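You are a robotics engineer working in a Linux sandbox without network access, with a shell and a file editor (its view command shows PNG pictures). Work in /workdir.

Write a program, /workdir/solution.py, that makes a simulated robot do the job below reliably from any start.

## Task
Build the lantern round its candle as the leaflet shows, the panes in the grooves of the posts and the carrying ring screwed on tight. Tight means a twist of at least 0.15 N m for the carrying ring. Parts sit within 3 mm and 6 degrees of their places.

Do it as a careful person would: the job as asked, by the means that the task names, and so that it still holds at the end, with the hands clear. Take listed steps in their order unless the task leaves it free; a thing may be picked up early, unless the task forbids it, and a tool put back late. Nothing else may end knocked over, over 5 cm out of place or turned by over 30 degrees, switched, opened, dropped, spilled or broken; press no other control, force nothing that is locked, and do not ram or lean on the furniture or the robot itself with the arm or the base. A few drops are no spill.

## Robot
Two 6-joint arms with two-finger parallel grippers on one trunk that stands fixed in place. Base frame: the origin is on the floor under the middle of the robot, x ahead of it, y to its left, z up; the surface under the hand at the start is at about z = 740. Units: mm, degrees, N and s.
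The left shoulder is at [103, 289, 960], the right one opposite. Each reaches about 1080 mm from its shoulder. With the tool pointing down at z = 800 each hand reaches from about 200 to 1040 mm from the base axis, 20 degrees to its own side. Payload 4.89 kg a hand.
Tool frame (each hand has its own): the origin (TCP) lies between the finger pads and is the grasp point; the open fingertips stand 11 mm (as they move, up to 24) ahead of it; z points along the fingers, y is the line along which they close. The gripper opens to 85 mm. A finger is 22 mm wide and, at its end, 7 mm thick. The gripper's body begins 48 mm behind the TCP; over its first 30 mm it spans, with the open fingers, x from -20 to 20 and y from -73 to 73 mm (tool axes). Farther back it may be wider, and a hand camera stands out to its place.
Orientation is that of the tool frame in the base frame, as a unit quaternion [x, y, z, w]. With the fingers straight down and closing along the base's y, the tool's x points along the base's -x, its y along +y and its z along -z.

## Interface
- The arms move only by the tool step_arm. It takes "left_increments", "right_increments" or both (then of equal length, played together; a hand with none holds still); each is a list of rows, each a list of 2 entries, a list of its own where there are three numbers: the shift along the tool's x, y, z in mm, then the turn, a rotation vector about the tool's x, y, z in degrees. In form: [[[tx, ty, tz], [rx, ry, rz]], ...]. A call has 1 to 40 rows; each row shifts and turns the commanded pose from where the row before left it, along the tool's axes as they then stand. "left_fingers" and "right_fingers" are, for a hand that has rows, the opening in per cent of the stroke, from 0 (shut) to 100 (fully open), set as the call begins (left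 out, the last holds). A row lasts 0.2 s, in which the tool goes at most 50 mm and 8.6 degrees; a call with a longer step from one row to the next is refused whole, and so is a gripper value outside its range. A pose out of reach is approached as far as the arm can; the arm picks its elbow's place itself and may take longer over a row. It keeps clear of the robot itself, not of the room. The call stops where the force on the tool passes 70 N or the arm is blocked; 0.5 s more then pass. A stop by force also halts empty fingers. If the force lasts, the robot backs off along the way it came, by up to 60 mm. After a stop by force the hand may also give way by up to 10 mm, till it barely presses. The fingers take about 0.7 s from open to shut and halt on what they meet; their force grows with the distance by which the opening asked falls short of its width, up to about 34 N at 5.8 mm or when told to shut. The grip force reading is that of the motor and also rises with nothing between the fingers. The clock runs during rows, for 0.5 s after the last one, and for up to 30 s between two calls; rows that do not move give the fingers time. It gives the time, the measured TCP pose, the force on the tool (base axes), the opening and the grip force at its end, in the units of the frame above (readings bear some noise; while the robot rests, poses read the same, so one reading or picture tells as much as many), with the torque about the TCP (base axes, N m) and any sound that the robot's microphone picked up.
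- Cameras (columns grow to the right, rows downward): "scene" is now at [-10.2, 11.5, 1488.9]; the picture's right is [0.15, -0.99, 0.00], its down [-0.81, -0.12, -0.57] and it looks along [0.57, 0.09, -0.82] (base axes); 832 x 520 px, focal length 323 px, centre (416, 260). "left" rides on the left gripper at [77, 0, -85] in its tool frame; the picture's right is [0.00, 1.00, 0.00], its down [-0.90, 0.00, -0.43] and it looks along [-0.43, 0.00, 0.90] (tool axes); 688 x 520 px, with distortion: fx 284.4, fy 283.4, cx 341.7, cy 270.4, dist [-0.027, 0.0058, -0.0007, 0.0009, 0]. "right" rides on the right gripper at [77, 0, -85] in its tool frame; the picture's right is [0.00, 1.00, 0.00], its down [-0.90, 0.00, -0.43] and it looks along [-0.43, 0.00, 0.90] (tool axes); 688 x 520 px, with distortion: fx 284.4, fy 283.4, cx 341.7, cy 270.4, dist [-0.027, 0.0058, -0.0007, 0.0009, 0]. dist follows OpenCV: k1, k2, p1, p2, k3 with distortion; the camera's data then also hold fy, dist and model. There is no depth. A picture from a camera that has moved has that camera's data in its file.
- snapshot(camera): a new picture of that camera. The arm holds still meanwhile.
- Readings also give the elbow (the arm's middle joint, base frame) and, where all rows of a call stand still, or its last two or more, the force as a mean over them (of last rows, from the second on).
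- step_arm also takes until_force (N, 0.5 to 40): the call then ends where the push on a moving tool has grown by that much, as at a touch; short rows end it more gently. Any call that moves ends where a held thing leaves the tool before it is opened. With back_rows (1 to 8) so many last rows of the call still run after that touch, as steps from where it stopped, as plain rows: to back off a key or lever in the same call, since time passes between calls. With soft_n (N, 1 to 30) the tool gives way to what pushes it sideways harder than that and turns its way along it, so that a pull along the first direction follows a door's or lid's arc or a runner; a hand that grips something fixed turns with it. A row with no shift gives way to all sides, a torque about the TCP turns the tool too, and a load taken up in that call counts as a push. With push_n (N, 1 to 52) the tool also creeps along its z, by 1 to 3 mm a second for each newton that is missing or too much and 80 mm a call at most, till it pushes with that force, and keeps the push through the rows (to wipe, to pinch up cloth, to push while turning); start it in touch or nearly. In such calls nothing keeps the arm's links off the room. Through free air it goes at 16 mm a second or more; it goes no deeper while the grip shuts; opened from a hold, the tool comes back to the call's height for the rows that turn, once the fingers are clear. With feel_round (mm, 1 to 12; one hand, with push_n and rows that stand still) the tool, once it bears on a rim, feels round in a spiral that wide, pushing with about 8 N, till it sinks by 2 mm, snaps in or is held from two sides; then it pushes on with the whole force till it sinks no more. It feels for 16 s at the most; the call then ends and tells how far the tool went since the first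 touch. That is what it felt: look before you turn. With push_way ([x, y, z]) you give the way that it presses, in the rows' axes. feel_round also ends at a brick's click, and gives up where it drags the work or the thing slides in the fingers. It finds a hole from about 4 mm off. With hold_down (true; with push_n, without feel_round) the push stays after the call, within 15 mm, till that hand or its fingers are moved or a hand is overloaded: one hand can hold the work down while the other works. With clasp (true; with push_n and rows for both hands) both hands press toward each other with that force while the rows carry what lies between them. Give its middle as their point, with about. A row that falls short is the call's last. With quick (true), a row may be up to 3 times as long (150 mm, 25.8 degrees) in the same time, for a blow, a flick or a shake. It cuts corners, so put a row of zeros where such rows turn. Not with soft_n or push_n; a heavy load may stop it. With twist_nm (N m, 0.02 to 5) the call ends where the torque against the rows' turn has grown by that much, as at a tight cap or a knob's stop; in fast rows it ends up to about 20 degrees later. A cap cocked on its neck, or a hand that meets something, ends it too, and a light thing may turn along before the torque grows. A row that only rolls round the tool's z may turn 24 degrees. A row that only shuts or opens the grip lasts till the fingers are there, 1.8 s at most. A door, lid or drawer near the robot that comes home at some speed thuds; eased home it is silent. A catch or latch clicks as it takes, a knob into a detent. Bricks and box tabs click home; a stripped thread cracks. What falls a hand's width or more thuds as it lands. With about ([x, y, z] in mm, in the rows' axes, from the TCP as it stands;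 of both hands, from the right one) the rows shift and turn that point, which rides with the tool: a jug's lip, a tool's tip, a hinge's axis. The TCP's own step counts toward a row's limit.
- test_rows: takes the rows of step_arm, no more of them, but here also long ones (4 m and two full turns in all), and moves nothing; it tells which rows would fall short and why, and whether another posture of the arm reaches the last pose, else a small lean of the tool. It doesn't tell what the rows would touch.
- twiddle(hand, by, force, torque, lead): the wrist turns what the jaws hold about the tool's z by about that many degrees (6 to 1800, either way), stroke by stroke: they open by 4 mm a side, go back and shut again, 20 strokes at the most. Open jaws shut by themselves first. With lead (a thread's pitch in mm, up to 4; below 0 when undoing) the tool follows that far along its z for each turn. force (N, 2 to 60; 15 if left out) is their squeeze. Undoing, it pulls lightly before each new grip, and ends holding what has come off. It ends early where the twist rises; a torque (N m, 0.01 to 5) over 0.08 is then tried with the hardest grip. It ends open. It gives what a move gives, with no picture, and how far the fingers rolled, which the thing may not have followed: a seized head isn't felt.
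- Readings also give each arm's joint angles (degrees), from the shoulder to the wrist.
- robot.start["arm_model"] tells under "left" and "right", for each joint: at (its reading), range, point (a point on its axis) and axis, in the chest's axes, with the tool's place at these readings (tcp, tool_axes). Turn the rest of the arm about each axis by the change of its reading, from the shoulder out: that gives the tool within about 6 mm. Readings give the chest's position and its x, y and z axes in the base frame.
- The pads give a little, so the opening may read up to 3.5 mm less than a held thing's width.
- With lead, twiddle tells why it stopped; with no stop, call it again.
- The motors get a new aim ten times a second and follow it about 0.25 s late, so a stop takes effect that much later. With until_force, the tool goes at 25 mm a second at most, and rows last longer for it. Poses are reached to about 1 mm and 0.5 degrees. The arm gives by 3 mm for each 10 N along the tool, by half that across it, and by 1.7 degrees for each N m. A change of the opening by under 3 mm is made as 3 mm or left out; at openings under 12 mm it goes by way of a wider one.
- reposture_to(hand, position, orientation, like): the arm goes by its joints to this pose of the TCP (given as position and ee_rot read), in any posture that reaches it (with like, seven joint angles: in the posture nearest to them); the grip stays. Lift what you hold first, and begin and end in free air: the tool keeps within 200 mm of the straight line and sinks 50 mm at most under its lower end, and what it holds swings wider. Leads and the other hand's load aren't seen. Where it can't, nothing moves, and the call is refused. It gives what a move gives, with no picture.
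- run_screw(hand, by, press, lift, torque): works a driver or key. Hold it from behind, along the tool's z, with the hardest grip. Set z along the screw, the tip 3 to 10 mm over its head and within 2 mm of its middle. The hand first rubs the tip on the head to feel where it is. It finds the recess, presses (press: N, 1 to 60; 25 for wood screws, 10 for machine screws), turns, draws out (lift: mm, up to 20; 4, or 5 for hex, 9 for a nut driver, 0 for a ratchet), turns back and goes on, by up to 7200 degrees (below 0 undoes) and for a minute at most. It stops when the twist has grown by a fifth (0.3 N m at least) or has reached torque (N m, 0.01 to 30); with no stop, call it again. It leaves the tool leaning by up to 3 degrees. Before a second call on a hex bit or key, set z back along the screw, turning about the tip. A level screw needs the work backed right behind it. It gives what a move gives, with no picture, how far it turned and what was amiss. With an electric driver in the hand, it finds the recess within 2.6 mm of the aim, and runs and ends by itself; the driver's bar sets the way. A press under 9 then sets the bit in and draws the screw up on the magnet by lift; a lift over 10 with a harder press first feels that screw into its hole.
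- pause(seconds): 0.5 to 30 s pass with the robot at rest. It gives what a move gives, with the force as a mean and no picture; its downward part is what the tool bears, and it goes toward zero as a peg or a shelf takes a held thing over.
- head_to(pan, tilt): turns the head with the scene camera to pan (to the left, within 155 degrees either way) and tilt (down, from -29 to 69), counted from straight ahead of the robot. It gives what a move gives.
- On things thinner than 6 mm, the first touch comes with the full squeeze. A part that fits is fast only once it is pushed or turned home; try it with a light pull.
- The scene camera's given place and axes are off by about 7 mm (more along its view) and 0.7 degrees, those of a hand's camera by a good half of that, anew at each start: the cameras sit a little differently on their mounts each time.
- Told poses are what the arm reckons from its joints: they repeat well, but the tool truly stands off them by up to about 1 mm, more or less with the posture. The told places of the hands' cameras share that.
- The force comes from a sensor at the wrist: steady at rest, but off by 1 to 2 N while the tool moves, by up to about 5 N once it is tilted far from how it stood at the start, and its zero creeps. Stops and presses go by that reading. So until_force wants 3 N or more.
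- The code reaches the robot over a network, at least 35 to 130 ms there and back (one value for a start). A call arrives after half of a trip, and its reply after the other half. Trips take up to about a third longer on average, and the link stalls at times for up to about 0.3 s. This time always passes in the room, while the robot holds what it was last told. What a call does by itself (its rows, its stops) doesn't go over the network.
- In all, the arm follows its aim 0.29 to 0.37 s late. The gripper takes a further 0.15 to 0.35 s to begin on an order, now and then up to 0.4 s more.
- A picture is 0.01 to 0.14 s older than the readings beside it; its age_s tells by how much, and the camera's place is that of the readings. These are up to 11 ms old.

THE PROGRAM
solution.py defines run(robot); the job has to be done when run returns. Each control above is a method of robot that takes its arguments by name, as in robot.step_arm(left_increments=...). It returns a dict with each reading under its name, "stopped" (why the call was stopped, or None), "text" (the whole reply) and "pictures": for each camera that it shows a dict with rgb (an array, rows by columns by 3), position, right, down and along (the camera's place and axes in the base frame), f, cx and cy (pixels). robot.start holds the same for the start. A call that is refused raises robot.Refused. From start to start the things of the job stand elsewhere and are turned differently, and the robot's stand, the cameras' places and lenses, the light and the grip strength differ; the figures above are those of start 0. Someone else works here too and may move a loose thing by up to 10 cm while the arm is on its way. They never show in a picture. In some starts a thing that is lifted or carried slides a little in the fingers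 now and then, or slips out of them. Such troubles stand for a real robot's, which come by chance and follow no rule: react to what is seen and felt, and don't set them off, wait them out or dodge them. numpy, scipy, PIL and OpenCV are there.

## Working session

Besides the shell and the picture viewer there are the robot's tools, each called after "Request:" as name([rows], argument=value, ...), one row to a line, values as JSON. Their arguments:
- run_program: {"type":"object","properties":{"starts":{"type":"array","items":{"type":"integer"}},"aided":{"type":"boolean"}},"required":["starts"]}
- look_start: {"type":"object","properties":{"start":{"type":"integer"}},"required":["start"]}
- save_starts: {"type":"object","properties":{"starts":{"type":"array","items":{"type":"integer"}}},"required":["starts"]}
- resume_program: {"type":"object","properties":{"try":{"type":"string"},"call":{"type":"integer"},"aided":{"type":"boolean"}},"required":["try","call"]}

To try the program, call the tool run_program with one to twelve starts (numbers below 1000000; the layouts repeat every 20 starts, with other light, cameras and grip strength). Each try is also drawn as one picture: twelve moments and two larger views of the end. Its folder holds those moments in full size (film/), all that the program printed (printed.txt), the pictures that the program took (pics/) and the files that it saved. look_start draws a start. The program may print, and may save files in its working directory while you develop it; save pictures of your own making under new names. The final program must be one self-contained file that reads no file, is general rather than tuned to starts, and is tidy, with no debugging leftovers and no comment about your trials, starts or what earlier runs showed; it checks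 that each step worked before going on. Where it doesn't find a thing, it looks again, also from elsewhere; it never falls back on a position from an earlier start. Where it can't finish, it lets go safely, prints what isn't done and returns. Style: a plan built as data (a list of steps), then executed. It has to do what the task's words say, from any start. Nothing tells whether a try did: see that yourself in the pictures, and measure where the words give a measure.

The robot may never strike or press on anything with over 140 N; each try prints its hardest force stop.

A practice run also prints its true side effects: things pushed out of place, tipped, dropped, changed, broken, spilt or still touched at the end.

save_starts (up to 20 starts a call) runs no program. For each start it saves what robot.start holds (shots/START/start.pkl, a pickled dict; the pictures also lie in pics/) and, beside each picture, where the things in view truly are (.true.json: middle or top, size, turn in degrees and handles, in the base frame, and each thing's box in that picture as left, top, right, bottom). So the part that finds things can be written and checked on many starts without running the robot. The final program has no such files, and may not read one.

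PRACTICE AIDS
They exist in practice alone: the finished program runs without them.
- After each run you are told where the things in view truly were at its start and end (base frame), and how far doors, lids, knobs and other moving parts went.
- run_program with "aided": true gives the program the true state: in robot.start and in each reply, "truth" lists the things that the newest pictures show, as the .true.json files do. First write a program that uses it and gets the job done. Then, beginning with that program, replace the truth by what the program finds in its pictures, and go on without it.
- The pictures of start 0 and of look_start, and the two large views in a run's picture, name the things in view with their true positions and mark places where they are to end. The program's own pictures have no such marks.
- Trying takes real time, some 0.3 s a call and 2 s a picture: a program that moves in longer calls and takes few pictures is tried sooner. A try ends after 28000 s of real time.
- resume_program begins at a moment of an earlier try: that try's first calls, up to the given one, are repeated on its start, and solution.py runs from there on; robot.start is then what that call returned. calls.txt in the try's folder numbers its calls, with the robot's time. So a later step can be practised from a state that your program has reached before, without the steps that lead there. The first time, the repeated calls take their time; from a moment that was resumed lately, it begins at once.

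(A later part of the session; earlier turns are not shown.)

```bash
cd /workdir; cat src/d_motion.py src/e_bench.py
```

```text
# ---------------------------------------------------------------- the arms

STROKE = 85.0
CAMERA = shift(77, 0, -85) @ turn(y=-25.5) @ turn(z=90)
UPPER_ARM, FOREARM, WRIST_OFFSET, WRIST_LINK, HAND_LENGTH = 425.0, 392.2, 134.0, 99.7, 242.0
LITTER = 190.0    # the most that a lost part may stand over the table
SAG = 34.0        # how far a carried part may slide down in the fingers
PARKING = [(400, 520, 1120), (330, 700, 1120), (130, 720, 1150)]
STILL = [[0.0, 0.0, 0.0], [0.0, 0.0, 0.0]]


def fingertip(opening):
    """How far the fingertips stand ahead of the TCP."""
    return np.sqrt(57.0 ** 2 - (opening / 2 - 5.5) ** 2) - 33.0


def hand_boxes(opening):
    """The gripper in the tool frame; the last box is its camera."""
    inner, tip = opening / 2, fingertip(opening)
    knuckle = np.array([0, inner + 19, tip - 47])
    pivot = np.array([0, 50 + opening / 12, -66 - opening / 4])
    finger = np.array([box((-11, 11), (inner, inner + 7.5), (tip - 38, tip)),
                       box((-14, 14), (inner + 2, inner + 15), (tip - 52, tip - 29)),
                       beam(knuckle, pivot, np.array([1.0, 0, 0]), 25, 39)])
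    return np.array([*finger, *turn(z=180) @ finger, centred(40, 84, (-80, -54)), centred(76, 84, (-145, -72)),
                     box((-58, -30), (-19, 19), (-128, -81)), box((30, 102), (-23, 23), (-130, -70))])


def edge_on(watcher, worker):
    """From 0 up: how much too flatly one hand's camera sees the plane between the other's fingers."""
    return np.maximum(0, 0.6 - np.abs(unit((watcher @ CAMERA - worker)[..., :3, 3]) @ worker[:3, 1]))


def swept(start, end, fractions, extra_turns=0):
    """Poses between two tool poses; the roll round the tool may take the long way."""
    relative = inverse(start) @ end
    lean = unit(np.cross(UP, relative[:3, 2])) * angle(UP, relative[:3, 2])
    roll = heading((turn(*-lean) @ relative)[:3, 0]) + 360 * extra_turns
    poses = np.array([start @ turn(*lean * f) @ turn(z=roll * f) for f in fractions])
    poses[:, :3, 3] = start[:3, 3] + np.outer(fractions, end[:3, 3] - start[:3, 3])
    return poses


def eased(rows):
    """Fractions of a move that takes at least so many rows, gentle at both ends."""
    count = int(np.ceil(rows)) + 2
    paces = np.minimum(3, np.minimum(np.arange(1, count + 1), np.arange(count, 0, -1)))
    return np.cumsum(paces) / paces.sum()


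class Arm:
    def __init__(self, bench, name):
        self.bench, self.name, self.camera = bench, name, Camera()
        self.side = 1 if name == 'left' else -1
        model = bench.robot.start['arm_model'][name]
        self.shoulder = np.add(model['point'][0], bench.readings['chest position'])
        self.parking = np.array([shift(x, y * self.side, z) @ DOWN for x, y, z in PARKING])
        self.aim = self.pose
        self.load = self.hold = self.held_width = None

    def reading(self, key):
        return np.array(self.bench.readings[f'{self.name}_{key}'], float)

    @property
    def pose(self):
        pose = shift(*self.reading('position'))
        pose[:3, :3] = Rotation.from_quat(self.reading('ee_rot')).as_matrix()
        return self.camera.offset @ pose

    @property
    def opening(self):
        return float(np.clip(self.reading('opening'), 0, STROKE))

    @property
    def other(self):
        return next(arm for arm in self.bench.arms if arm is not self)

    def posture(self, poses):
        """For tool poses: whether each is within easy reach, the last joint, the links' boxes."""
        x, z = poses[..., :3, 0], poses[..., :3, 2]
        wrist = poses[..., :3, 3] - HAND_LENGTH * z
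        out = wrist - self.shoulder
        radius = np.maximum(length(out[..., :2]), WRIST_OFFSET)
        swing = np.arctan2(out[..., 1], out[..., 0]) + self.side * np.arcsin(WRIST_OFFSET / radius)
        ahead = np.stack([np.cos(swing), np.sin(swing), 0 * swing], -1)
        normal = np.cross(UP, ahead)
        inward = -self.side * normal
        link = unit(np.cross(z, normal))
        bend = wrist - WRIST_LINK * link
        far, high = ((bend - self.shoulder) * ahead).sum(-1), bend[..., 2] - self.shoulder[2]
        fold = np.arccos(np.clip((far ** 2 + high ** 2 - UPPER_ARM ** 2 - FOREARM ** 2)
                                 / (2 * UPPER_ARM * FOREARM), -1, 1))
        lift = np.arctan2(far, high) - np.arctan2(FOREARM * np.sin(fold), UPPER_ARM + FOREARM * np.cos(fold))
        droop = np.degrees(lift + fold - np.arctan2(-link[..., 2], (link * ahead).sum(-1)))
        roll = np.degrees(np.arctan2((np.cross(x, link) * z).sum(-1), -(x * link).sum(-1)))
        easy = ((radius > 230) & (self.side * np.degrees(swing) > -55) & (np.degrees(lift) < 70)
                & (np.abs(np.degrees(fold) - 90) < 64) & (np.abs(droop - 105) < 115)
                & (np.abs((z * normal).sum(-1)) < 0.9) & (np.abs(roll) < 170))
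        elbow = self.shoulder + UPPER_ARM * (np.sin(lift)[..., None] * ahead + np.cos(lift)[..., None] * UP)
        links = [beam(self.shoulder + 138 * inward, elbow + 138 * inward, normal, 120),
                 beam(elbow - 70 * inward, elbow + 210 * inward, ahead, 125),
                 beam(elbow + 7 * inward, bend - 127 * inward, normal, 100),
                 beam(bend - 185 * inward, bend, link, 90),
                 beam(bend - 60 * link, wrist, normal, 86),
                 beam(wrist - 60 * z, wrist + 100 * z, link, 80)]
        return easy, roll, grown(np.stack(links, -3), 8)

    def body(self, poses, opening=None, load=None):
        """Boxes round the arm and hand at these tool poses, and round a load, also as it would hang lower."""
        hand = hand_boxes(self.opening if opening is None else opening)
        boxes = [self.posture(poses)[2], poses[..., None, :, :] @ hand]
        if load is not None:
            boxes += [shift(z=-sag) @ poses[..., None, :, :] @ load for sag in (0, SAG)]
        return np.concatenate(boxes, -3)

    def room(self, poses, opening=None, load=None, ignore=(), keep_off=()):
        """The clearance of the arm at each pose; -99 out of reach."""
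        easy = self.posture(poses)[0]
        gaps = np.full(len(poses), -99.0)
        if easy.any():
            movers = self.body(poses[easy], opening, load)
            fixed = np.vstack([self.bench.obstacles(self, ignore), np.reshape(keep_off, (-1, 4, 4))])
            gaps[easy] = np.concatenate([clearance(movers[k:k + 200], fixed) for k in range(0, len(movers), 200)])
        return gaps

    def carried(self):
        """The boxes of the held part in the tool frame."""
        return self.hold @ self.load.shape.boxes if self.load else None

    # ---- moving

    def play(self, path, opening=None, rest=0, **guard):
        """Plays tool poses as rows; tells why they were stopped, if they were."""
        steps = inverse(np.array([self.aim, *path[:-1]])) @ path
        rows = [[step[:3, 3].tolist(), rotation_vector(step).tolist()] for step in steps] + [STILL] * rest
        if opening is not None:
            guard[f'{self.name}_fingers'] = float(np.clip(100 * opening / STROKE, 0, 100))
        for first in range(0, len(rows), 40):
            reply = self.bench.call('step_arm', **{f'{self.name}_increments': rows[first:first + 40]}, **guard)
            if reply['stopped'] or 'out of reach' in reply['text']:
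                return reply['stopped'] or 'its aim is out of reach'
        return None

    def follow(self, path, opening=None, rest=0, **guard):
        """Moves along tool poses; tells whether the guard ended the move."""
        self.check_load()
        begin, stopped = self.aim, self.play(path, opening, rest, **guard)
        felt = bool(stopped and guard and 'out of reach' not in stopped)
        self.aim = self.nearest(begin, path[-1]) if felt else self.pose if stopped else path[-1]
        if not stopped and not guard and length(self.reading('wrist_force')) > 25:
            self.retrace(begin, path)
            stopped = 'it pressed on something'
        if not stopped and self.astray() > 1:
            self.play(self.aim[None], rest=3)
        astray = self.astray()
        if astray > 1:
            self.aim = self.pose
        self.check_load(stopped)
        if stopped and not felt or not stopped and astray > 3:
            raise Trouble(f'the {self.name} arm was stopped: {stopped or "it fell short"}')
        return felt

    def astray(self):
        """How far the tool is off its aim; up to 1 is usual."""
        error = inverse(self.aim) @ self.pose
        return max(length(error[:3, 3]) / 3.5, length(rotation_vector(error)) / 2)

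    def retrace(self, begin, path):
        """Backs along the path to well before where the tool is held up."""
        back = np.array([*path[::-1], begin])
        reached = length(back[:, :3, 3] - self.pose[:3, 3]).argmin()
        far = reached + np.argmax(np.append(length(back[reached:-1, :3, 3] - self.pose[:3, 3]) > 25, True))
        self.aim = self.pose if self.play(back[:far + 1]) else back[far]

    def nearest(self, begin, end):
        """Where the aim stays on a straight move that was ended early."""
        way = end[:3, 3] - begin[:3, 3]
        if length(rotation_vector(inverse(begin) @ end)) > 2:
            return self.pose
        done = (self.pose[:3, 3] - begin[:3, 3]) @ way / max(way @ way, 1e-9)
        return swept(begin, end, [done])[0]

    def check_load(self, stopped=None):
        if self.load is None:
            return
        self.load.pose = self.pose @ self.hold
        if 'left the tool' in (stopped or '') or self.opening < self.held_width - 3:
            lost, self.load, self.aim = self.load, None, self.pose
            lost.found = False
            raise Trouble(f'the {lost.name} slipped out of the fingers')

    def leg(self, start, end, pace):
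        """A straight move at pace mm a row, rolling the way that the last joint allows."""
        for extra_turns in (0, 1, -1):
            coarse = swept(start, end, np.linspace(0, 1, 9), extra_turns)
            if np.abs(np.diff(self.posture(coarse)[1])).max() < 120:
                break
        turned = length(rotation_vector(inverse(coarse[:-1]) @ coarse[1:])).sum()
        rows = max(length(end[:3, 3] - start[:3, 3]) / pace, turned / 8.0)
        return swept(start, end, eased(rows), extra_turns)

    def line(self, goal, pace=15.0, opening=None, rest=0):
        self.follow(self.leg(self.aim, goal, pace), opening, rest)

    def feel(self, goal, force, pace=3.0):
        """Moves straight toward goal till the push grows by force; tells whether it did."""
        rows = int(length(goal[:3, 3] - self.aim[:3, 3]) / pace) + 1
        return self.follow(swept(self.aim, goal, np.arange(1, rows + 1) / rows), until_force=force)

    def grip(self, opening):
        self.follow(self.aim[None], opening)

    def route(self, goal, opening=None):
        """The shortest clear way to goal among straight ones with a few corners.

        Near the ends each piece of the arm may be as close to each obstacle as it is there.
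        """
        load, opening, fixed = self.carried(), max(self.opening, opening or 0), self.bench.obstacles(self)
        ends = self.body(np.array([self.aim, goal]), opening, load)
        snug = np.minimum(separations(ends, fixed), 8) - 1
        strained = not self.posture(self.aim)[0]

        def clear(poses):
            boxes = self.body(poses, opening, load)
            away = np.maximum(length(boxes[:, None, :, :3, 3] - ends[:, :, :3, 3]) - 60, 0)
            return ((self.posture(poses)[0] | strained & (away[:, 0].max(1) == 0)).all()
                    and (separations(boxes, fixed) >= np.minimum(16, (snug + away[..., None] / 6).min(1))).all())

        for stops in detours(self.aim, goal) if snug[1].min() > -5 and self.posture(goal)[0] else ():
            path = np.vstack([self.leg(a, b, 25.0 if self.load else 40.0)
                              for a, b in itertools.pairwise([self.aim, *stops, goal])])
            if clear(path[2::5]) and clear(path) and clear(
                    np.array([swept(a, b, [0.5])[0] for a, b in itertools.pairwise(path)])):
                return path
        raise Trouble(f'the {self.name} arm finds no clear way')

    def travel(self, goal, opening=None, **guard):
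        """Goes to goal round all that is known; the other arm makes way if need be."""
        try:
            path = self.route(goal, opening)
        except Trouble:
            self.other.park(self.body(swept(self.aim, goal, np.linspace(0, 1, 6))))
            path = self.route(goal, opening)
        if self.follow(path, opening, rest=1, **guard):
            self.line(self.aim @ shift(z=-20))
            raise Trouble(f'the {self.name} hand met something')
        self.aim = swept(self.aim, self.pose, [0.25])[0]
        if length(self.aim[:3, 3] - goal[:3, 3]) > 1.5:
            self.line(goal, rest=1)

    def settle(self, goal, spot):
        """Goes to goal and trims the aim till the spot of the tool frame stands where it should."""
        self.line(goal, 8.0)
        for _ in range(3):
            error = (moved(goal, spot[None]) - moved(self.pose, spot[None]))[0]
            if np.abs(error[:2]).max() < 0.55:
                break
            self.follow((shift(*error) @ self.aim)[None])

    def rise(self):
        """Lifts the hand, feeling its way, till it is above all that may lie on the table."""
        boxes = [*self.aim @ hand_boxes(self.opening), *(self.load.boxes if self.load else ())]
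        lift = self.bench.level + LITTER + 15 - bottom(boxes)
        if lift > 5:
            ways = np.vstack([UP, circle(0.25, 1, 8), circle(0.6, 1, 8)])
            paths = np.array([[shift(*lift * share * way) @ self.aim for share in (0.15, 0.3, 0.5, 0.75, 1)]
                              for way in ways])
            gaps = self.room(paths.reshape(-1, 4, 4), load=self.carried()).reshape(len(ways), -1).min(1)
            with suppress(Trouble):
                self.feel(paths[np.minimum(gaps, 3).argmax(), -1], 12, 5.0)

    def park(self, keep_off=(), second=False):
        """Goes to the first of its waiting places that is clear; the other arm goes first if it is in the way."""
        room = self.room(self.parking, STROKE, self.carried(), keep_off=keep_off)
        there = length((self.parking - self.aim)[:, :3, 3]) < 5
        best, opening = (np.minimum(room, 30) + 5 * there).argmax(), None if self.load else STROKE
        if there[best]:
            return
        try:
            path = self.route(self.parking[best], opening)
        except Trouble:
            if second:
                raise
            self.other.park(second=True)
            path = self.route(self.parking[best], opening)
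        self.follow(path, opening)


def detours(start, goal):
    """Lists of corner poses between start and goal, the short and low ones first."""
    def at_height(pose, z):
        return [shift(z=z - pose[2, 3]) @ pose] if z > pose[2, 3] + 5 else []

    def cost(stops):
        points = np.array([pose[:3, 3] for pose in (start, *stops, goal)])
< truncated lines 298-385 >
...in self.arms:
            body = each.body(each.pose)
            covers += [grown(body[6:-1], 2.5)] if each is arm else [grown(body[:6], -13), grown(body[6:], 4)]
        return Picture(data, arm.camera if arm else self.head, np.vstack(covers), self.bare_table)

    def bare_table(self, eye):
        spots = moved(self.table, np.c_[RANDOM.uniform(-0.93, 0.93, (3000, 2)), np.ones(3000)])
        for thing in self.known():
            spots = spots[~behind(grown(thing.boxes, 6), eye, spots)]
        return spots

    def viewpoint(self, arm, points, distance, yaw=None, lean=0, subject=(), keep_off=(), worker=None):
        """A tool pose near the one described from which the camera has the points in sight.

        What the other hand holds at the pose worker is not to be seen edge on.
        """
        yaw = heading(np.cross(arm.aim[:3, 1], UP)) if yaw is None else yaw
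        options = list(itertools.product(range(-180, 180, 20), (-20, 0, 15, 30, 45, 60), (0, 30, 70, 120)))
        poses = np.array([shift(*points.mean(0)) @ turn(z=yaw + swing) @ DOWN @ turn(y=-tilt - 14)
                          @ shift(z=-distance - extra) @ turn(y=14) @ shift(*-CAMERA[:3, 3])
                          for swing, tilt, extra in options])
        costs = np.array([abs(swing) / 2 + 2 * abs(tilt - lean) + extra for swing, tilt, extra in options])
        costs += 0 if worker is None else 500 * edge_on(poses, worker)
        clear = np.flatnonzero(arm.room(poses, STROKE, keep_off=keep_off) > 22)
        if not len(clear):
            raise Trouble(f'the {arm.name} hand finds no place to look from')
        covers = np.vstack([keep_off[0] if len(keep_off) else arm.other.body(arm.other.pose),
                            *[thing.boxes for thing in self.known(*subject)]])
        best = clear[np.argsort(costs[clear])[:40]]
        hidden = np.array([behind(covers, (pose @ CAMERA)[:3, 3], points).mean() for pose in poses[best]])
        return poses[best[np.argmin(costs[best] + 250 * hidden)]]

    def look(self, arm, thing, distance, yaw=None, lean=0):
        points = moved(thing.pose, thing.shape.skin[0][:40])
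        arm.travel(self.viewpoint(arm, points, distance, yaw, lean, [thing]), STROKE)
        return self.picture(arm)

    # ---- finding and checking

    def move(self, thing, pose):
        """Notes a thing's new pose, and that of whatever it bears."""
        for rider in self.riders(thing):
            rider.pose = pose @ inverse(thing.pose) @ rider.pose
        thing.pose = pose

    def in_view(self, thing, pictures):
        """The share of a thing's near side that the best of the pictures should show."""
        at, normal, _ = (values[:150] for values in thing.shape.skin)
        at, normal = moved(thing.pose, at), normal @ thing.pose[:3, :3].T
        return max(in_sight(picture, at[(normal * (picture.eye - at)).sum(1) > 0], self.known(thing)).mean()
                   for picture in pictures)

    def candidates(self, thing, pictures, rests, tumbled=False):
        """The poses in which the pictures may show a thing, with what it bears, each with its marks."""
        riders = self.riders(thing)
        shape = together(thing, riders) if riders else thing.shape
        others = self.known(thing, *riders)
        slack = TUMBLED if tumbled else PROPPED if shape is LEAFLET else STANDING
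        search = Search(pictures, shape, others, self.table)
        for pose in search.tumbled(rests) if tumbled else search.at_rest(rests):
            trial = Thing(thing.name, shape, pose, slack=slack)
            trial.pose, marks = polish(pictures, trial, others, slack, trial.pivot)
            yield trial, marks

    def adopt(self, thing, trial):
        self.move(thing, least_turned(trial.pose @ thing.shape.alike, thing.pose))
        thing.slack, thing.support = trial.slack, trial.support
        for each in (thing, *self.riders(thing)):
            each.found = True

    def confirm(self, thing, pictures, slack=None):
        """Measures a thing near its known pose; tells whether it is there."""
        pose, marks = measure(pictures, thing, self.known(thing), slack)
        if marks.worst > 0.5:
            self.move(thing, pose)
        return marks.worst > 0.5

    def locate(self, thing, pictures):
        """Measures a thing where it was, and if it shows badly there, looks for it all over the pictures."""
        pose, there = measure(pictures, thing, self.known(thing)) if thing.found else (None, Marks())
        trials = [(replace(thing, pose=pose), there)]
        if not thing.found or there.worst < 0.72 and not thing.support:
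            found = self.candidates(thing, pictures, [shift(*-thing.pose[:2, 3], -self.level) @ thing.pose])
            trials += [(trial, marks) for trial, marks in found if marks.outline > there.outline]
        trial, marks = max(trials, key=lambda entry: entry[1].merit)
        if marks.worst > 0.48:
            self.adopt(thing, trial)
        return marks.worst > 0.48

    def review(self, pictures, *but):
        """Checks every loose thing that the pictures show well, and finds those that have moved."""
        for thing in self.known(*[arm.load for arm in self.arms], *but):
            if not thing.support and self.in_view(thing, pictures) > 0.6:
                self.locate(thing, pictures)

    def homes(self, part):
        """The part as it would stand in each free slot of its holder."""
        holder = self.holders.get(part.shape)
        for slot in SLOTS.get(part.shape, ()):
            pose = holder.pose @ slot
            if all(length((other.pose @ shift(*other.foot) - pose)[:3, 3]) > 10 for other in self.riders(holder)):
                yield replace(part, pose=pose, support=holder, slack=SLOTTED[part.shape])

    def free_spots(self, part):
        """A few spots of the table with room round them, near the part but away from where it lies."""
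        spots = moved(self.table, np.c_[RANDOM.uniform(-0.8, 0.8, (400, 2)), np.ones(400)])
        spots = nudge(np.pad(spots, ((0, 0), (0, 3))))
        room = clearance(spots[:, None] @ centred(2, 2, (0, 200)), np.vstack([each.boxes for each in self.known(part)]),
                         part.shape.radius + 110)
        way = length((spots[:, :3, 3] - part.middle)[:, :2])
        fine = (room > part.shape.radius + 10) & (way > 50) & (length(spots[:, :2, 3]) < 800)
        return spots[fine][np.argsort((way + np.abs(spots[:, 0, 3] - 480) - 8 * room)[fine])[:24:4]]

    def tracks(self, part):
        """Ways to slide a part into the open, or a pane part way over the near edge by a corner of the table.

        Each is a stack of moves from where it lies, found on a grid of places. The short and roomy ones come first.
        """
        low, high = corners(self.table)[[0, -1], :2] + [[BRINK], [-60]] - part.middle[:2]
        xs, ys = (np.unique(np.arange(-1200, 1201, 10).clip(min(a, 0), max(b, 0))) for a, b in zip(low, high))
        spins = range(-120, 121, 8) if part.shape is PANE else [0]
        nodes = np.stack(np.meshgrid(xs, ys, 0, 0, 0, spins), -1).reshape(-1, 6)
        moves = shift(*part.middle) @ nudge(nodes) @ shift(*-part.middle)
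        others = np.vstack([grown(each.boxes, 12 if each.shape is LEAFLET else 0) for each in self.known(part)])
        gaps = np.concatenate([clearance(some[:, None] @ part.boxes, others, 60) for some in np.array_split(moves, 60)])
        fine = gaps > np.minimum(3, gaps[length(nodes).argmin()] - 1 + length(nodes) / 10)
        nodes, moves, gaps = nodes[fine], moves[fine], gaps[fine]
        one, other = KDTree(nodes).query_pairs(15, output_type='ndarray').T
        costs = length(nodes[one] - nodes[other]) * (1 + 40 / np.maximum(gaps[one] + gaps[other], 1))
        far, before = csgraph.dijkstra(csr_matrix((costs, (one, other)), (len(nodes), len(nodes))),
                                       False, length(nodes).argmin(), True)
        free = (gaps > 45) & (before >= 0)
        if part.shape is PANE:
            free &= (np.abs(nodes[:, 0] - low[0]) < 5) & (np.abs(nodes[:, 1] + part.middle[1]) > 420)
        for node in np.flatnonzero(free)[np.argsort(far[free])][::5]:
            track = [node]
            while before[track[0]] >= 0:
                track.insert(0, before[track[0]])
            yield moves[track]

    def views(self, thing, points, distance, angles):
        """Pictures of the points from several sides, taken by the nearest free hand."""
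        arm = min((arm for arm in self.arms if not arm.load), key=lambda arm: length(arm.shoulder - points.mean(0)))
        arm.other.park()
        pictures = []
        for yaw, lean in angles:
            arm.travel(self.viewpoint(arm, points, distance, yaw, lean, [thing]), STROKE)
            pictures.append(self.picture(arm))
        return pictures

    def hunt(self, thing, hints=()):
        """Finds a lost thing: first round the spot where it last was, then anywhere on the table.

        Hints are places where it may have landed; one that is high up adds a floor that it may lie on.
        """
        rests = KINDS[thing.shape].rests if thing.shape in KINDS else [UPRIGHT]
        last = np.clip(moved(inverse(self.table), thing.middle[None]), (-0.8, -0.8, 4), (0.8, 0.8, 4))
        heights = [hint.pose[2, 3] - self.level for hint in hints]
        floors = [0, *[height for height in heights if height > 100]]
        near = self.views(thing, moved(self.table, last) + circle(70, 0, 12), 370, [(0, 0), (70, 30), (-70, 30)])
        for pictures in itertools.chain([near], ([picture] for picture in self.sweep())):
            others = self.known(thing, *self.riders(thing))
            trials = [(replace(hint, pose=pose), marks) for hint in (*hints, *self.homes(thing))
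                      for pose, marks in [measure(pictures, hint, others)]]
            trials += self.candidates(thing, pictures, rests)
            if thing.shape in KINDS and max((marks.worst for _, marks in trials), default=0) < 0.75:
                for floor in floors:
                    trials += self.candidates(thing, pictures, shift(z=floor) @ [*rests, UPRIGHT], tumbled=True)
            for trial, marks in sorted(trials, key=lambda entry: -entry[1].merit)[:2]:
                if marks.worst > 0.28 and self.inspect(thing, trial, pictures):
                    return
        raise Stuck(f'the {thing.name} is not found')

    def inspect(self, thing, trial, pictures):
        """Looks closely at what may be the thing, and adopts it if it is. Only this tells the hood's sides apart."""
        close = self.views(thing, moved(trial.pose, trial.shape.skin[0][:40]), 270, [(30, 15), (-60, 30)])
        others = self.known(thing, *self.riders(thing))
        fits = [measure(close + pictures, replace(trial, pose=trial.pose @ side), others)
                for side in (HOOD_SIDES if thing.shape is HOOD else [UPRIGHT])]
        trial.pose, marks = max(fits, key=lambda entry: entry[1].merit + 0.01 * entry[0][2, 2])
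        if marks.worst > 0.5:
            self.adopt(thing, trial)
        return marks.worst > 0.5

    def sweep(self):
        """Pictures of the whole table: from the head, then from the hands, place by place."""
        for arm in self.arms:
            arm.park()
        yield self.picture()
        for x, y in [(-0.4, -0.2), (-0.4, 0.3), (-0.5, -0.6), (0.3, 0.1), (-0.5, 0.7), (0.3, -0.5), (0.3, 0.6)]:
            yield from self.views(None, moved(self.table, np.array([[x, y, 1.0]])), 420, [(0, 0)])

    def measure_table(self, picture):
        green = cv2.morphologyEx((picture.materials[GREEN] > 0.6).astype(np.uint8), cv2.MORPH_OPEN, np.ones((7, 7)))
        _, labels, stats, _ = cv2.connectedComponentsWithStats(green)
        if len(stats) < 2:
            raise Trouble('the table is not seen')
        pixels = np.argwhere(labels == 1 + stats[1:, cv2.CC_STAT_AREA].argmax())[::5, ::-1]
        low, high = np.percentile(picture.on_level(pixels, self.level), (0.05, 99.95), axis=0)
        self.table = box((low[0] + 18, high[0]), (low[1], high[1]), (self.level - 25, self.level))

    def calibrate(self, arm):
        """Finds where a hand's camera truly sits, from views all round the base."""
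        base, pictures = self.base, []
        arm.other.park()
        overview = self.look(arm, base, 400, 0)
        if not self.locate(base, [overview]):
            raise Trouble('the base is not where it was seen')
        for distance, yaw, lean in ((200, 0, 0), (200, -45, 30), (170, -100, 0), (290, -100, 30),
                                    (170, 60, 30), (290, 110, 0)):
            pictures.append(self.look(arm, base, distance, yaw * arm.side, lean))
            if len(pictures) == 1:
                self.confirm(base, pictures, (4, 4, 5, 0.3, 0.3, 2))
            fit(pictures, [base], [Freedom(base, (4, 4, 2, 0.3, 0.3, 2), base.pose), Freedom(arm.camera, (4, 0.5))],
                self.known(), 9.0)
        fit(pictures, [base], [Freedom(base, (4, 4, 2, 0.2, 0.2, 2), base.pose), Freedom(arm.camera, (6, 1)),
                               *[Freedom(picture, (0.4, 0.05)) for picture in pictures]], self.known(), 2.0)
        if sorted(agreement([picture], base, self.known()).worst for picture in pictures)[1] < 0.6:
            arm.camera.pose = np.eye(4)
            raise Trouble(f'the views of the base from the {arm.name} hand disagree')
        return base.pose, overview

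    def survey(self):
        """Finds all things, and the true places of the cameras."""
        for arm in self.arms:
            arm.park()
        self.call('head_to', pan=0, tilt=55)
        scene = self.picture()
        self.measure_table(scene)
        missing = [thing for thing in self.things if not thing.support]
        for picture in itertools.chain([scene], self.sweep()):
            missing = [thing for thing in missing if not self.locate(thing, [picture])]
            if not missing:
                break
        if not self.base.found:
            raise Trouble('the base is not found')
        places, overviews = zip(*[self.calibrate(arm) for arm in self.arms])
        middle = swept(*places, [0.5])[0]
        for arm, place in zip(self.arms, places):
            arm.camera.offset = shift(*(middle - place)[:3, 3])
            arm.aim = arm.camera.offset @ arm.aim
        rise = shift(z=middle[2, 3] - self.level)
        self.table = rise @ self.table
        for thing in self.known():
            thing.pose = rise @ thing.pose
        self.base.pose = middle
        self.review(overviews, self.base)
        sure = [thing for thing in self.known() if thing.shape in (BASE, ROOF, CANDLE, POST_HOLDER, HOOD)]
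        for reach in (12.0, 3.0):
            fit([scene], sure, [Freedom(self.head, (7, 0.7))], self.known(), reach)
        self.measure_table(scene)
        for thing in self.known():
            if not thing.support and (thing.shape is LEAFLET or self.in_view(thing, overviews) <= 0.6):
                self.locate(thing, [scene])
```

```bash
cd /workdir; cat src/f_job.py
```

```text
# ---------------------------------------------------------------- the plan

@dataclass(eq=False)
class Step:
    title: str
    shape: Shape
    seat: Shape          # the part that its place is measured from
    place: np.ndarray
    screwed: bool = False


POST_PLACES = {'far right': (50, -50), 'near right': (-50, -50), 'far left': (50, 50), 'near left': (-50, 50)}
PANE_PLACES = {'right': 180, 'far': -90, 'near': 90, 'left': 0}
PLAN = [
    Step('set the candle in the ring of the base', CANDLE, BASE, shift(z=26)),
    *[Step(f'stand the {name} post in its socket', POST, BASE, shift(x, y, 14))
      for name, (x, y) in POST_PLACES.items()],
    *[Step(f'slide the {name} pane down its grooves', PANE, BASE, turn(z=spin) @ shift(0, 50, 26))
      for name, spin in PANE_PLACES.items()],
    Step('set the roof on the posts', ROOF, BASE, shift(z=166.5)),
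    Step('put the vent hood over the stud', HOOD, ROOF, shift(z=58)),
    Step('screw the carrying ring on tight', RING, ROOF, shift(z=69), screwed=True),
]
PATIENCE = 12     # troubles borne in one step
HOVER = 40.0      # how far over the rim of its place a part is carried and looked at
LIFT = 75.0       # how far a part is lifted straight from where it lay
THREAD = 4.0      # how far the ring stands over its place before it is turned
TIGHT = 0.27      # N m
# Where to aim a part, along and across the fingers' faces, try after try.
PROBES = [(0, 0), (0, 1.5), (0, -1.5), (1.5, 0), (-1.5, 0), (1.8, 1.8), (-1.8, -1.8), (1.8, -1.8), (-1.8, 1.8),
          (0, 3), (0, -3), (3.2, 0), (-3.2, 0)]


# ---------------------------------------------------------------- handling parts

@dataclass
class Carry:
    """Which arm takes which part, how, and to what pose."""
    arm: Arm
    part: Thing
    grip: Grip
    goal: np.ndarray = None

    @property
    def kind(self):
        return KINDS[self.part.shape]

    @property
    def opening(self):
        return min(STROKE, self.grip.width + self.kind.gape)

    def gaps(self, tools, lift=0.0):
        """The hand's least clearance at each tool pose: shut, open, drawn back and lifted."""
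        ignore = [self.part, self.arm.other]
        gaps = self.arm.room(tools, self.grip.width, ignore=ignore)
        for poses in (tools, tools @ shift(z=-self.kind.reach), shift(z=lift / 2) @ tools, shift(z=lift) @ tools):
            fine = gaps > 0
            gaps[fine] = np.minimum(gaps[fine], self.arm.room(poses[fine], self.opening, ignore=ignore))
        return gaps


class Hands:
    """Takes parts up, passes them from hand to hand and lowers them."""

    def __init__(self, bench):
        self.bench, self.carry, self.misses = bench, None, []

    @property
    def holding(self):
        return self.carry is not None and self.carry.arm.load is not None

    # ---- choosing how

    def missed(self, arm, tools):
        """For each tool pose, how many tries have failed at or near it since the last good grasp."""
        apart = [inverse(tool) @ tools for other, tool in self.misses if other is arm and len(tools)]
        return sum(np.exp(-length(rotation_vector(way)) / 30 - length(way[:, :3, 3]) / 200) for way in apart)

    def takes(self, part, width=None):
        """The ways to take a part as it lies, each with its cost, the easiest first."""
        if self.holding and self.carry.part is part:
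            grip = replace(self.carry.grip, pose=inverse(self.carry.arm.hold))
            return [(0, replace(self.carry, grip=grip))] if width in (None, grip.width) else []
        ways, all_grips = [], KINDS[part.shape].grips
        for arm, size in itertools.product(self.bench.arms, {width or grip.width for grip in all_grips}):
            choices = [grip for grip in all_grips if grip.width == size and (part.pose @ grip.pose)[2, 2] < 0.3]
            tools = part.pose @ np.reshape([grip.pose for grip in choices], (-1, 4, 4))
            gaps = Carry(arm, part, Grip(UPRIGHT, size, 0)).gaps(tools, LIFT)
            costs = (np.abs(arm.posture(tools)[1]) / 4 + angle(tools[:, :3, 2], -UP)
                     + 8 * np.maximum(0, 10 - gaps) + 200 * (gaps < 2) + length(part.middle - arm.shoulder) / 4
                     + 200 * self.missed(arm, tools))
            ways += [(cost + grip.cost, Carry(arm, part, grip))
                     for cost, grip, gap in zip(costs, choices, gaps) if gap > 0.5]
        return sorted(ways, key=lambda way: way[0])

    def aim(self, carry, goals, depth):
        """The cost of the best of the goals for this grip, and that goal."""
        take, puts = carry.part.pose @ carry.grip.pose, goals @ carry.grip.pose
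        gaps, missed = np.full(len(puts), -99.0), self.missed(carry.arm, puts)
        likely = (puts[:, 2, 2] < 0.1) & (missed < 1.5)
        gaps[likely] = carry.gaps(puts[likely], depth + HOVER)
        costs = (length(rotation_vector(inverse(take) @ puts)) / 3 + length(puts[:, :3, 3] - take[:3, 3]) / 4
                 + np.abs(carry.arm.posture(puts)[1]) / 6 + 50 * (1 - np.abs(puts[:, 1, 1]))
                 + 8 * np.maximum(0, 10 - gaps) + np.where(gaps > 2, 0, np.inf) + 200 * missed)
        return costs.min(), goals[costs.argmin()]

    def choose(self, part, goals, depth, width=None):
        """The easiest way to take a part to one of the goals, or None."""
        best, least = None, np.inf
        for cost, carry in self.takes(part, width)[:120]:
            if cost < least:
                extra, goal = self.aim(carry, goals, depth)
                if cost + extra < least:
                    best, least = replace(carry, goal=goal), cost + extra
        return best

    # ---- taking

    def sight(self, part, pictures):
        """Measures a part anew; it has to be about where it was."""
        bench, before, holder = self.bench, part.middle, part.support
        holder_seen = holder in bench.holders.values() and bench.locate(holder, pictures)
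        if not bench.locate(part, pictures):
            lost = holder if holder in bench.holders.values() and not holder_seen else part
            lost.found = False
            raise Trouble(f'the {lost.name} is not where it was seen')
        if length(part.middle - before) > 12:
            raise Trouble(f'the {part.name} has moved')

    def approach(self, carry):
        """Looks at the part from above and from near, then stands before it with open fingers."""
        bench, arm, part, back = self.bench, carry.arm, carry.part, shift(z=-carry.kind.reach)
        near = part.pose @ carry.grip.pose @ back
        height = max(45, bench.level + 230 - near[2, 3])
        hovers = np.array([shift(z=height * share) @ near @ shift(0, aside, -extra)
                           for share, extra in ((1, 0), (0.6, 40), (0.3, 50), (0, 50), (0, 0))
                           for aside in (25, -25, 0)])
        sees = angle((hovers @ CAMERA)[:, :3, 2], part.middle - (hovers @ CAMERA)[:, :3, 3]) < 36
        room = np.minimum(arm.room(hovers, carry.opening, ignore=[arm.other]), 15)
        arm.travel(hovers[(room + 8 * sees).argmax()], carry.opening)
        above = bench.picture(arm)
        self.sight(part, [above])
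        bench.review([above], part, part.support, bench.base, bench.leaflet)
        arm.travel(part.pose @ carry.grip.pose @ back, until_force=10)
        self.sight(part, [above, bench.picture(arm)])
        arm.settle(part.pose @ carry.grip.pose @ back, np.array([0, 0, 15.0]))

    def sound(self, carry):
        """Feels for the table beside a flat part, then stands so that the shut fingers will just clear it."""
        arm, part, level = carry.arm, carry.part, self.bench.level
        if arm.feel(shift(z=-12) @ arm.aim, 3, 1.2):
            error = bottom(arm.pose @ hand_boxes(arm.opening)) - level
            part.pose = shift(z=np.clip(error, -4, 4)) @ part.pose
            arm.line(shift(z=level + error + 1.5 - bottom(arm.aim @ hand_boxes(carry.grip.width))) @ arm.aim)

    def grasp(self, carry):
        arm, part, grip = carry.arm, carry.part, carry.grip
        try:
            self.approach(carry)
            before, tool = arm.aim, part.pose @ grip.pose
            blocked = arm.feel(before @ shift(z=carry.kind.reach), 6) and length((arm.pose - tool)[:3, 3]) > 4
            if not blocked and abs(bottom(tool @ hand_boxes(grip.width)) - self.bench.level) < 6:
                self.sound(carry)
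            seen = inverse(arm.pose) @ part.pose @ grip.pose
            if not blocked:
                arm.grip(0)
            if blocked or abs(arm.opening - grip.width + 0.5) > 2.5:
                arm.grip(carry.opening)
                arm.line(before)
                raise Trouble(f'the fingers do not shut on the {part.name}')
        except Trouble:
            self.misses.append((arm, part.pose @ grip.pose))
            raise
        arm.hold = shift(seen[0, 3], 0, seen[2, 3]) @ turn(y=rotation_vector(seen)[1]) @ inverse(grip.pose)
        arm.load, arm.held_width, self.misses = part, arm.opening, []

    def take(self, carry):
        arm, part, held = carry.arm, carry.part, self.holding
        self.carry = carry
        if not held:
            self.grasp(carry)
            way = part.pose[:3, 2] * np.sign(part.pose[2, 2]) if part.support else UP
            part.support = None
            arm.line(shift(*LIFT * way) @ arm.aim, 8.0)

    def let_go(self, carry):
        arm = carry.arm
        arm.load = None
        arm.grip(carry.opening)
        arm.line(arm.aim @ shift(z=-carry.kind.reach), 12.0)

    # ---- lowering

    def measure_load(self, arm, pictures, gripped, landmarks=()):
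        """Sees how the part sits in the fingers. Small changes from how it was gripped count less."""
        bench, part, play = self.bench, arm.load, KINDS[arm.load.shape].play
        others = bench.known(part)
        pose, marks = measure(pictures, part, others, play, arm.pose)
        for guess in Search(pictures, part.shape, others, bench.table).in_hand(arm.pose, gripped)[:3]:
            slid = polish(pictures, replace(part, pose=guess), others, np.multiply(play, (1, 1, 1, 1, 2, 1)), arm.pose)
            pose, marks = slid if slid[1].merit > 1.12 * marks.merit else (pose, marks)
        part.pose = pose
        freedoms = [Freedom(part, play, arm.pose), *[Freedom(picture, (0.8, 0.1)) for picture in pictures]]
        fit(pictures, [*landmarks, part], freedoms, bench.known(), 2.0)
        was = arm.pose @ gripped
        was = shift(z=part.middle[2] - moved(was, part.shape.middle[None])[0, 2]) @ was
        before, now = moved(np.array([was, part.pose]), part.shape.points)
        change = length((now - before)[now[:, 2] < now[:, 2].min() + 5, :2]).max()
        part.pose = swept(was, part.pose, [change ** 2 / (change ** 2 + 1.8 ** 2)])[0]
        arm.hold = inverse(arm.pose) @ part.pose

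    def bring(self, carry, pose):
        """Carries the held part to a pose on the way to its goal."""
        try:
            carry.arm.travel(pose @ inverse(carry.arm.hold))
        except Trouble:
            self.misses += [(carry.arm, carry.goal @ carry.grip.pose)] * self.holding
            raise

    def lower(self, carry, probe, depth, proud):
        """Lowers the held part till it bears on something. If it stays too proud of its goal it is lifted again.

        Tells whether it went in.
        """
        arm, kind = carry.arm, carry.kind
        home = carry.goal @ inverse(arm.hold)
        across = unit(home[:3, 1] * (1, 1, 0))
        home = shift(*probe[0] * np.cross(UP, across) + probe[1] * across) @ home
        arm.line(shift(z=depth + HOVER) @ home, 12.0)
        if not arm.feel(shift(z=depth + 8) @ home, 4, 4.0):
            arm.settle(shift(z=depth + 4) @ home, moved(arm.hold, carry.part.foot[None])[0])
            if not arm.feel(shift(z=-4 - min(depth, kind.mouth)) @ arm.aim, 3, 1.2):
                arm.feel(shift(z=home[2, 3] - SAG - arm.aim[2, 3]) @ arm.aim, kind.push, np.clip(depth / 6, 1, 5))
        if arm.pose[2, 3] - home[2, 3] < proud:
            return True
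        arm.line(shift(z=max(10, home[2, 3] + depth + HOVER - arm.aim[2, 3])) @ arm.aim, 8.0)
        return False

    def rests(self, part, goals):
        """Where a part can be set down, the handiest first: poses, how it rests there, and the straight way in.

        A part that has to lie is laid so that it can next be stood up or taken to the goals.
        """
        for home in self.bench.homes(part):
            yield home.pose[None], home, 18
        spots, loose = (self.bench.free_spots(part)[:, None] @ spun(30)).reshape(-1, 4, 4), Thing(part.name, part.shape)
        for rest in KINDS[part.shape].rests if part.shape is not PANE else ():
            places = spots @ rest
            if rest[2, 2] < 0.9 and goals is not None:
                yield places[[bool(self.choose(replace(part, pose=place), goals, 8)) for place in places]], loose, 8
            yield places, loose, 8
            goals = places

    def lay(self, part, goals=None):
        """Sets a part down where there is room round it, in the handiest way that can be managed."""
        for places, home, depth in self.rests(part, goals):
            carry = len(places) and self.choose(part, (places[:, None] @ part.shape.alike).reshape(-1, 4, 4), depth)
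            if carry and self.put_down(carry, home, depth):
                return
        if self.holding:
            raise Stuck(f'the {part.name} cannot be set down')
        self.slide(part)

    def put_down(self, carry, home, depth):
        """Takes a part to its goal on the table or in a holder; tells whether it went down."""
        bench, arm, part, holder = self.bench, carry.arm, carry.part, home.support
        arm.other.park()
        self.take(carry)
        gripped, slot = arm.hold, inverse(holder.pose) @ carry.goal if holder else None
        for probe in PROBES[:5]:
            self.bring(carry, shift(z=depth + HOVER) @ carry.goal)
            pictures = [bench.picture(arm)]
            if holder and bench.in_view(holder, pictures) > 0.2:
                self.sight(holder, pictures)
                carry.goal = holder.pose @ slot
            self.measure_load(arm, pictures, gripped)
            if self.lower(carry, probe, depth, 6 if holder else 15):
                self.let_go(carry)
                part.pose, part.support, part.slack = carry.goal, holder, home.slack
                self.sight(part, [bench.picture(arm)])
                return True
        return False

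    def give_up(self):
        """Lowers the held part where it is till it bears on something, and lets it go."""
        carry = self.carry
        carry.arm.feel(shift(z=self.bench.level - bottom(carry.part.boxes) - 5) @ carry.arm.aim, 4, 4.0)
        self.let_go(carry)

    # ---- freeing and passing on

    def pressing(self, part, track, opening):
        """The ways to lead a part along a track under the fingertips: cost, arm, tool poses as far as they go."""
        for arm, spin, lean in itertools.product(self.bench.arms, spun(30), (0, -25, 25, -45, 45)):
< truncated 16 characters > = (shift(*part.middle[:2], self.bench.level + 4) @ spin @ DOWN @ turn(y=lean)
                    @ shift(11 * np.sign(lean), 0, -fingertip(opening)))
            path = np.array([shift(z=65) @ tool, *track @ tool])
            done = np.append(arm.room(path, opening, ignore=[part, arm.other]) > 4, False).argmin()
            if done > min(4, len(track)):
                cost = abs(lean) + abs(arm.posture(tool)[1]) / 4 + 60 * self.missed(arm, tool[None])
                yield cost - 400 * done / len(path), arm, path[:done]

    def slide(self, part):
        """Frees a part that no grip can reach: presses the fingertips on it and slides it along the table."""
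        bench, opening, ways = self.bench, 36 if part.shape is PANE else 0, []
        if bottom(part.boxes) < bench.level + 5 and top(part.boxes) < bench.level + 60:
            for track in itertools.islice(bench.tracks(part), 200):
                if len(self.takes(replace(part, pose=track[-1] @ part.pose))) > 12:
                    ways = list(self.pressing(part, track, opening))
                    break
        if not ways:
            raise Stuck(f'the {part.name} cannot be reached where it lies')
        _, arm, path = min(ways, key=lambda way: way[0])
        self.misses.append((arm, path[1]))
        arm.travel(path[0], opening)
        if arm.feel(shift(z=-6) @ path[1], 3):
            arm.follow(shift(z=arm.aim[2, 3] - path[1, 2, 3]) @ path[1:], push_n=9, push_way=list(-path[1, 2, :3]))
            part.pose = path[-1] @ inverse(path[1]) @ part.pose
        arm.line(shift(z=50) @ arm.aim)
        arm.aim = arm.pose
        self.sight(part, [bench.look(arm, part, 280)])

    def hand_over(self, part, goals, depth):
        """Takes a part as it lies and passes it to the other hand, in a grip that suits the goals."""
        bench = self.bench
        for _, giver in self.takes(part)[:12]:
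            meeting = self.meeting(giver, goals, depth)
            if meeting:
                break
        else:
            return False
        pose, taker = meeting
        self.take(giver)
        giver.arm.travel(pose @ inverse(giver.arm.hold))
        self.measure_load(giver.arm, [bench.picture(giver.arm)], giver.arm.hold)
        part.slack = TUMBLED
        self.grasp(taker)
        self.let_go(giver)
        self.carry = taker
        return True

    def meeting(self, giver, goals, depth):
        """A pose of the part in the air where the other hand can take it, and that hand's carry; or None."""
        bench, part, count = self.bench, giver.part, 1500
        poses = nudge(np.c_[RANDOM.uniform((380, -250, 300), (680, 250, 420), (count, 3)) + bench.level * UP,
                            Rotation.random(count, 0).as_rotvec(degrees=True)]) @ shift(*-part.shape.middle)
        tools = poses @ giver.grip.pose
        poses = poses[(tools[:, 2, 2] < 0.3) & (giver.gaps(tools) > 30)]
        ways = []
        for grip in [grip for grip in giver.kind.grips if grip.cost == giver.kind.grips[0].cost]:
            taker = Carry(giver.arm.other, part, grip)
            if clearance(grip.pose @ hand_boxes(taker.opening), giver.grip.pose @ hand_boxes(giver.opening)) < 12:
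                continue
            cost, taker.goal = self.aim(taker, goals, depth)
            tools = poses @ grip.pose
            costs = (angle(tools[:, :3, 2], -UP) + np.abs(taker.arm.posture(tools)[1]) / 3
                     + length(rotation_vector(inverse(part.pose) @ poses)) / 2 + cost)
            fine = np.isfinite(costs) & (tools[:, 2, 2] < 0.3) & (taker.gaps(tools) > 30)
            ways += [(cost, pose, taker) for cost, pose in zip(costs[fine], poses[fine])]
        for _, pose, taker in sorted(ways, key=lambda way: way[0])[:100]:
            gives, takes = (np.array([pose @ carry.grip.pose @ shift(z=-back) for back in (0, carry.kind.reach + 45)])
                            for carry in (giver, taker))
            if clearance(taker.arm.body(takes, taker.opening), giver.arm.body(gives, giver.opening)).min() > 12:
                return pose, taker
        return None


# ---------------------------------------------------------------- the job

class Job:
    def __init__(self, robot):
        self.bench = Bench(robot)
        self.hands = Hands(self.bench)
        self.placed, self.lookout = {}, None

    def seat(self, step):
        return next(thing for thing in self.bench.things if thing.shape is step.seat)

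    def places(self, step):
        """Every pose in which a part fills the step's place."""
        return self.seat(step).pose @ step.place @ (spun(2) if step.screwed else step.shape.alike)

    def hover(self, carry):
        """Where a part is looked at before it goes in: over its place, and off it where it would hide the lantern."""
        across = (carry.goal @ carry.grip.pose)[:3, 1]
        aside = across * (across @ (carry.goal - self.bench.base.pose)[:3, 3])
        hovers = np.array([shift(*share * aside + UP * (carry.kind.depth + HOVER)) for share in (0.6, 0.3, 0)])
        room = carry.arm.room(hovers @ carry.goal @ carry.grip.pose, carry.grip.width,
                              ignore=[carry.part, carry.arm.other])
        return hovers[np.minimum(room, 12).argmax()] @ carry.goal

    def watch(self, carry):
        """Sets the free hand where its camera sees the lantern and the part coming in, or else aside."""
        bench, worker, watcher, kind = self.bench, carry.arm, carry.arm.other, carry.kind
        put, take = carry.goal @ carry.grip.pose, carry.part.pose @ carry.grip.pose
        over = self.hover(carry) @ carry.grip.pose
        way = [over, shift(z=kind.depth + HOVER) @ put, put, put @ shift(z=-kind.reach)]
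        if not worker.load:
            way += [take, take @ shift(z=-kind.reach), *swept(shift(z=60) @ take, over, [0.3, 0.6, 0.8])]
        keep_off = grown(worker.body(np.array(way), carry.opening), 10)
        if (watcher.aim is self.lookout and watcher.room(watcher.aim[None], keep_off=keep_off)[0] > 22
                and edge_on(watcher.aim, over) < 0.15):
            return
        points = np.vstack([moved(bench.base.pose, rectangle(100, 100, z)) for z in (26, 170)]
                           + [carry.goal[:3, 3] + circle(12, kind.depth + HOVER, 8)])
        subject = [carry.part, *self.placed.values(), bench.base]
        worker.park()
        try:
            view = bench.viewpoint(watcher, points, 290, -65 * watcher.side, 45, subject, keep_off, over)
            watcher.travel(view, STROKE)
            self.lookout = watcher.aim
        except Trouble:
            watcher.park()

    def look_at_lantern(self, arm, seat):
        """Pictures from the working and the watching hand. Notes it if the lantern has clearly shifted."""
        bench, base, others = self.bench, self.bench.base, self.bench.known(seat)
        pictures = [bench.picture(each) for each in (arm, arm.other) if each is arm or each.aim is self.lookout]
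        stays = agreement(pictures, seat, others)
        if stays.worst < 0.8 and bench.in_view(seat, pictures) > 0.15:
            pose, marks = measure(pictures, seat, others, STANDING, shift(*seat.middle))
            if max(marks.worst, stays.worst) < 0.45:
                base.found = False
                raise Trouble('the lantern is not where it was seen')
            way = length(moved(pose, seat.shape.points) - moved(seat.pose, seat.shape.points)).max()
            if marks.merit > 1.2 * stays.merit and way > 1.8:
                bench.move(base, pose @ inverse(seat.pose) @ base.pose)
        return pictures

    def fetch(self, step, part):
        """Gets the part into a grip that can set it in, changing its lie or the hand if need be."""
        hands, depth = self.hands, KINDS[step.shape].depth
        goals = shift(z=THREAD) @ self.places(step)[::8] if step.screwed else self.places(step)
        for _ in range(4):
            carry = hands.choose(part, goals, depth, 7 if step.screwed else None)
            if carry:
                break
            if step.shape not in (PANE, POST, HOOD) or not hands.hand_over(part, goals, depth):
                hands.lay(part, goals)
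        else:
            raise Trouble(f'no grip on the {part.name} suits its place')
        if step.screwed:
            carry.goal = goals[np.abs(carry.arm.posture(goals @ carry.grip.pose)[1] + 130).argmin()]
        self.watch(carry)
        hands.take(carry)
        self.watch(carry)
        return carry

    def straighten(self, arm):
        """Pinches the top of each post both ways, which frees one that is wedged aslant in its socket."""
        arm.other.park()
        for spin, corner in itertools.product((0, 90), CORNERS):
            tools = self.bench.base.pose @ shift(*corner, 194) @ turn(z=spin) @ spun(180) @ DOWN
            tool = tools[np.abs(arm.posture(tools)[1]).argmin()]
            arm.travel(tool @ shift(z=-30), 44)
            if not arm.feel(tool, 5):
                arm.grip(0)
                arm.grip(44)
            arm.line(tool @ shift(z=-30))

    def set_in(self, step, carry):
        arm, seat, depth = carry.arm, self.seat(step), carry.kind.depth
        place, gripped = inverse(seat.pose) @ carry.goal, arm.hold
        for tries, probe in enumerate(PROBES[:3] + PROBES):
            if tries == 3 and step.shape in (PANE, ROOF):
                self.straighten(arm.other)
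                self.watch(carry)
            self.hands.bring(carry, self.hover(carry))
            self.hands.measure_load(arm, self.look_at_lantern(arm, seat), gripped, [seat])
            carry.goal = seat.pose @ place
            if self.hands.lower(carry, probe, depth, np.clip(0.6 * depth, 2.4, 4)):
                return
        self.hands.lay(carry.part)
        raise Stuck(f'the {carry.part.name} does not go in')

    def screw(self, carry, seat):
        """Turns the ring down its thread by half turns, then tightens it. Tells whether it is tight."""
        arm, ring = carry.arm, carry.part

        def roll(degrees, pace, sink=0.0, **guard):
            shares = np.linspace(0, 1, int(abs(degrees) / pace) + 2)[1:]
            return arm.follow(np.array([arm.aim @ shift(z=sink * f) @ turn(z=degrees * f) for f in shares]), **guard)

        arm.load, ring.support, ring.slack = None, seat, TUMBLED
        seated = roll(150 - arm.posture(arm.aim)[1], 12, 1.0, twist_nm=0.08)
        for _ in range(14):
            arm.grip(48)
            roll(-180 if arm.posture(arm.aim)[1] > 0 else 0, 22)
            loose = arm.reading('moment')[2]
            arm.grip(0)
            if seated or abs(arm.opening - carry.grip.width) > 3:
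                break
            seated = roll(180, 10, twist_nm=0.08)
        twists = [0, 0, 0]
        while seated and len(twists) < 28 and twists[-1] < TIGHT and np.mean(twists[-4:]) < 0.8 * TIGHT:
            roll(3, 1.6, rest=2)
            twists.append(arm.reading('moment')[2] - loose)
        ring.pose, ring.support = arm.pose @ arm.hold, seat if seated else None
        return twists[-1] >= TIGHT or np.mean(twists[-4:]) >= 0.8 * TIGHT

    def seated(self, step, part):
        """The part as it would sit in the step's place."""
        return replace(part, pose=least_turned(self.places(step), part.pose), support=self.seat(step), slack=SEATED)

    def check(self, step, part, pictures):
        """Whether the part sits in its place: it shows there, and not much better anywhere near."""
        trial, others = self.seated(step, part), self.bench.known(part)
        there = measure(pictures, trial, others, reach=2.5)[1]
        near = measure(pictures, trial, others, TUMBLED, shift(*trial.middle))[1]
        if there.colours > 0.45 and there.outline > 0.3 and there.merit > 0.65 * near.merit:
            part.pose, part.support, part.slack = trial.pose, trial.support, trial.slack
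            return True
        return False

    def do(self, step):
        self.find_lost(step)
        hands, seat = self.hands, self.seat(step)
        spare = [thing for thing in self.bench.things
                 if thing.shape is step.shape and thing not in self.placed.values()]
        part = hands.carry.part if hands.holding else min(
            spare, key=lambda thing: (thing.support not in (None, seat), length(thing.middle - seat.middle)))
        if part.support is not seat:
            carry = self.fetch(step, part)
            self.set_in(step, carry)
        elif step.screwed:
            carry = hands.choose(part, part.pose[None], 0, 7)
            if carry is None:
                raise Stuck(f'the {part.name} cannot be reached')
            hands.grasp(carry)
        else:
            self.placed[step] = part
            return
        try:
            tight = not step.screwed or self.screw(carry, seat)
        finally:
            hands.let_go(carry)
        if not self.check(step, part, self.look_at_lantern(carry.arm, seat)):
            part.found = part.support is seat
            raise Trouble(f'the {part.name} is not seen in its place')
        if not tight:
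            raise Trouble(f'the {part.name} is not tight')
        self.placed[step] = part

    def find_lost(self, step):
        """Finds whatever has been dropped or moved. A part may turn up in its place."""
        bench = self.bench
        for thing in bench.things:
            if not thing.found and thing is not bench.leaflet:
                hints = [self.seated(step, thing)] if thing.shape is step.shape else []
                bench.wary = True
                try:
                    bench.hunt(thing, hints)
                finally:
                    bench.wary = False
                if hints and step.screwed and length(thing.middle - hints[0].middle) < THREAD + 2:
                    thing.support = self.seat(step)

    def persist(self, action, *arguments):
        """Tries an action till it works or the patience is used up; tells whether it worked."""
        patience = PATIENCE
        while patience > 0:
            try:
                action(*arguments)
                return True
            except Trouble as trouble:
                print(f'Trouble: {trouble}')
                patience -= trouble.weight
                for arm in self.bench.arms:
                    arm.rise()
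        return False

    def stand_down(self):
        """Sets down what is still held and takes the hands out of the way."""
        if self.hands.holding:
            self.persist(self.hands.lay, self.hands.carry.part)
        if self.hands.holding:
            self.persist(self.hands.give_up)
        for arm in self.bench.arms:
            arm.aim = arm.pose
            self.persist(arm.park)


def run(robot):
    job = Job(robot)
    if job.persist(job.bench.survey):
        for step in PLAN:
            if not job.persist(job.do, step):
                break
    job.stand_down()
    undone = [step.title for step in PLAN if step not in job.placed]
    print('Not done: ' + '; '.join(undone) if undone else 'The lantern is built.')
```

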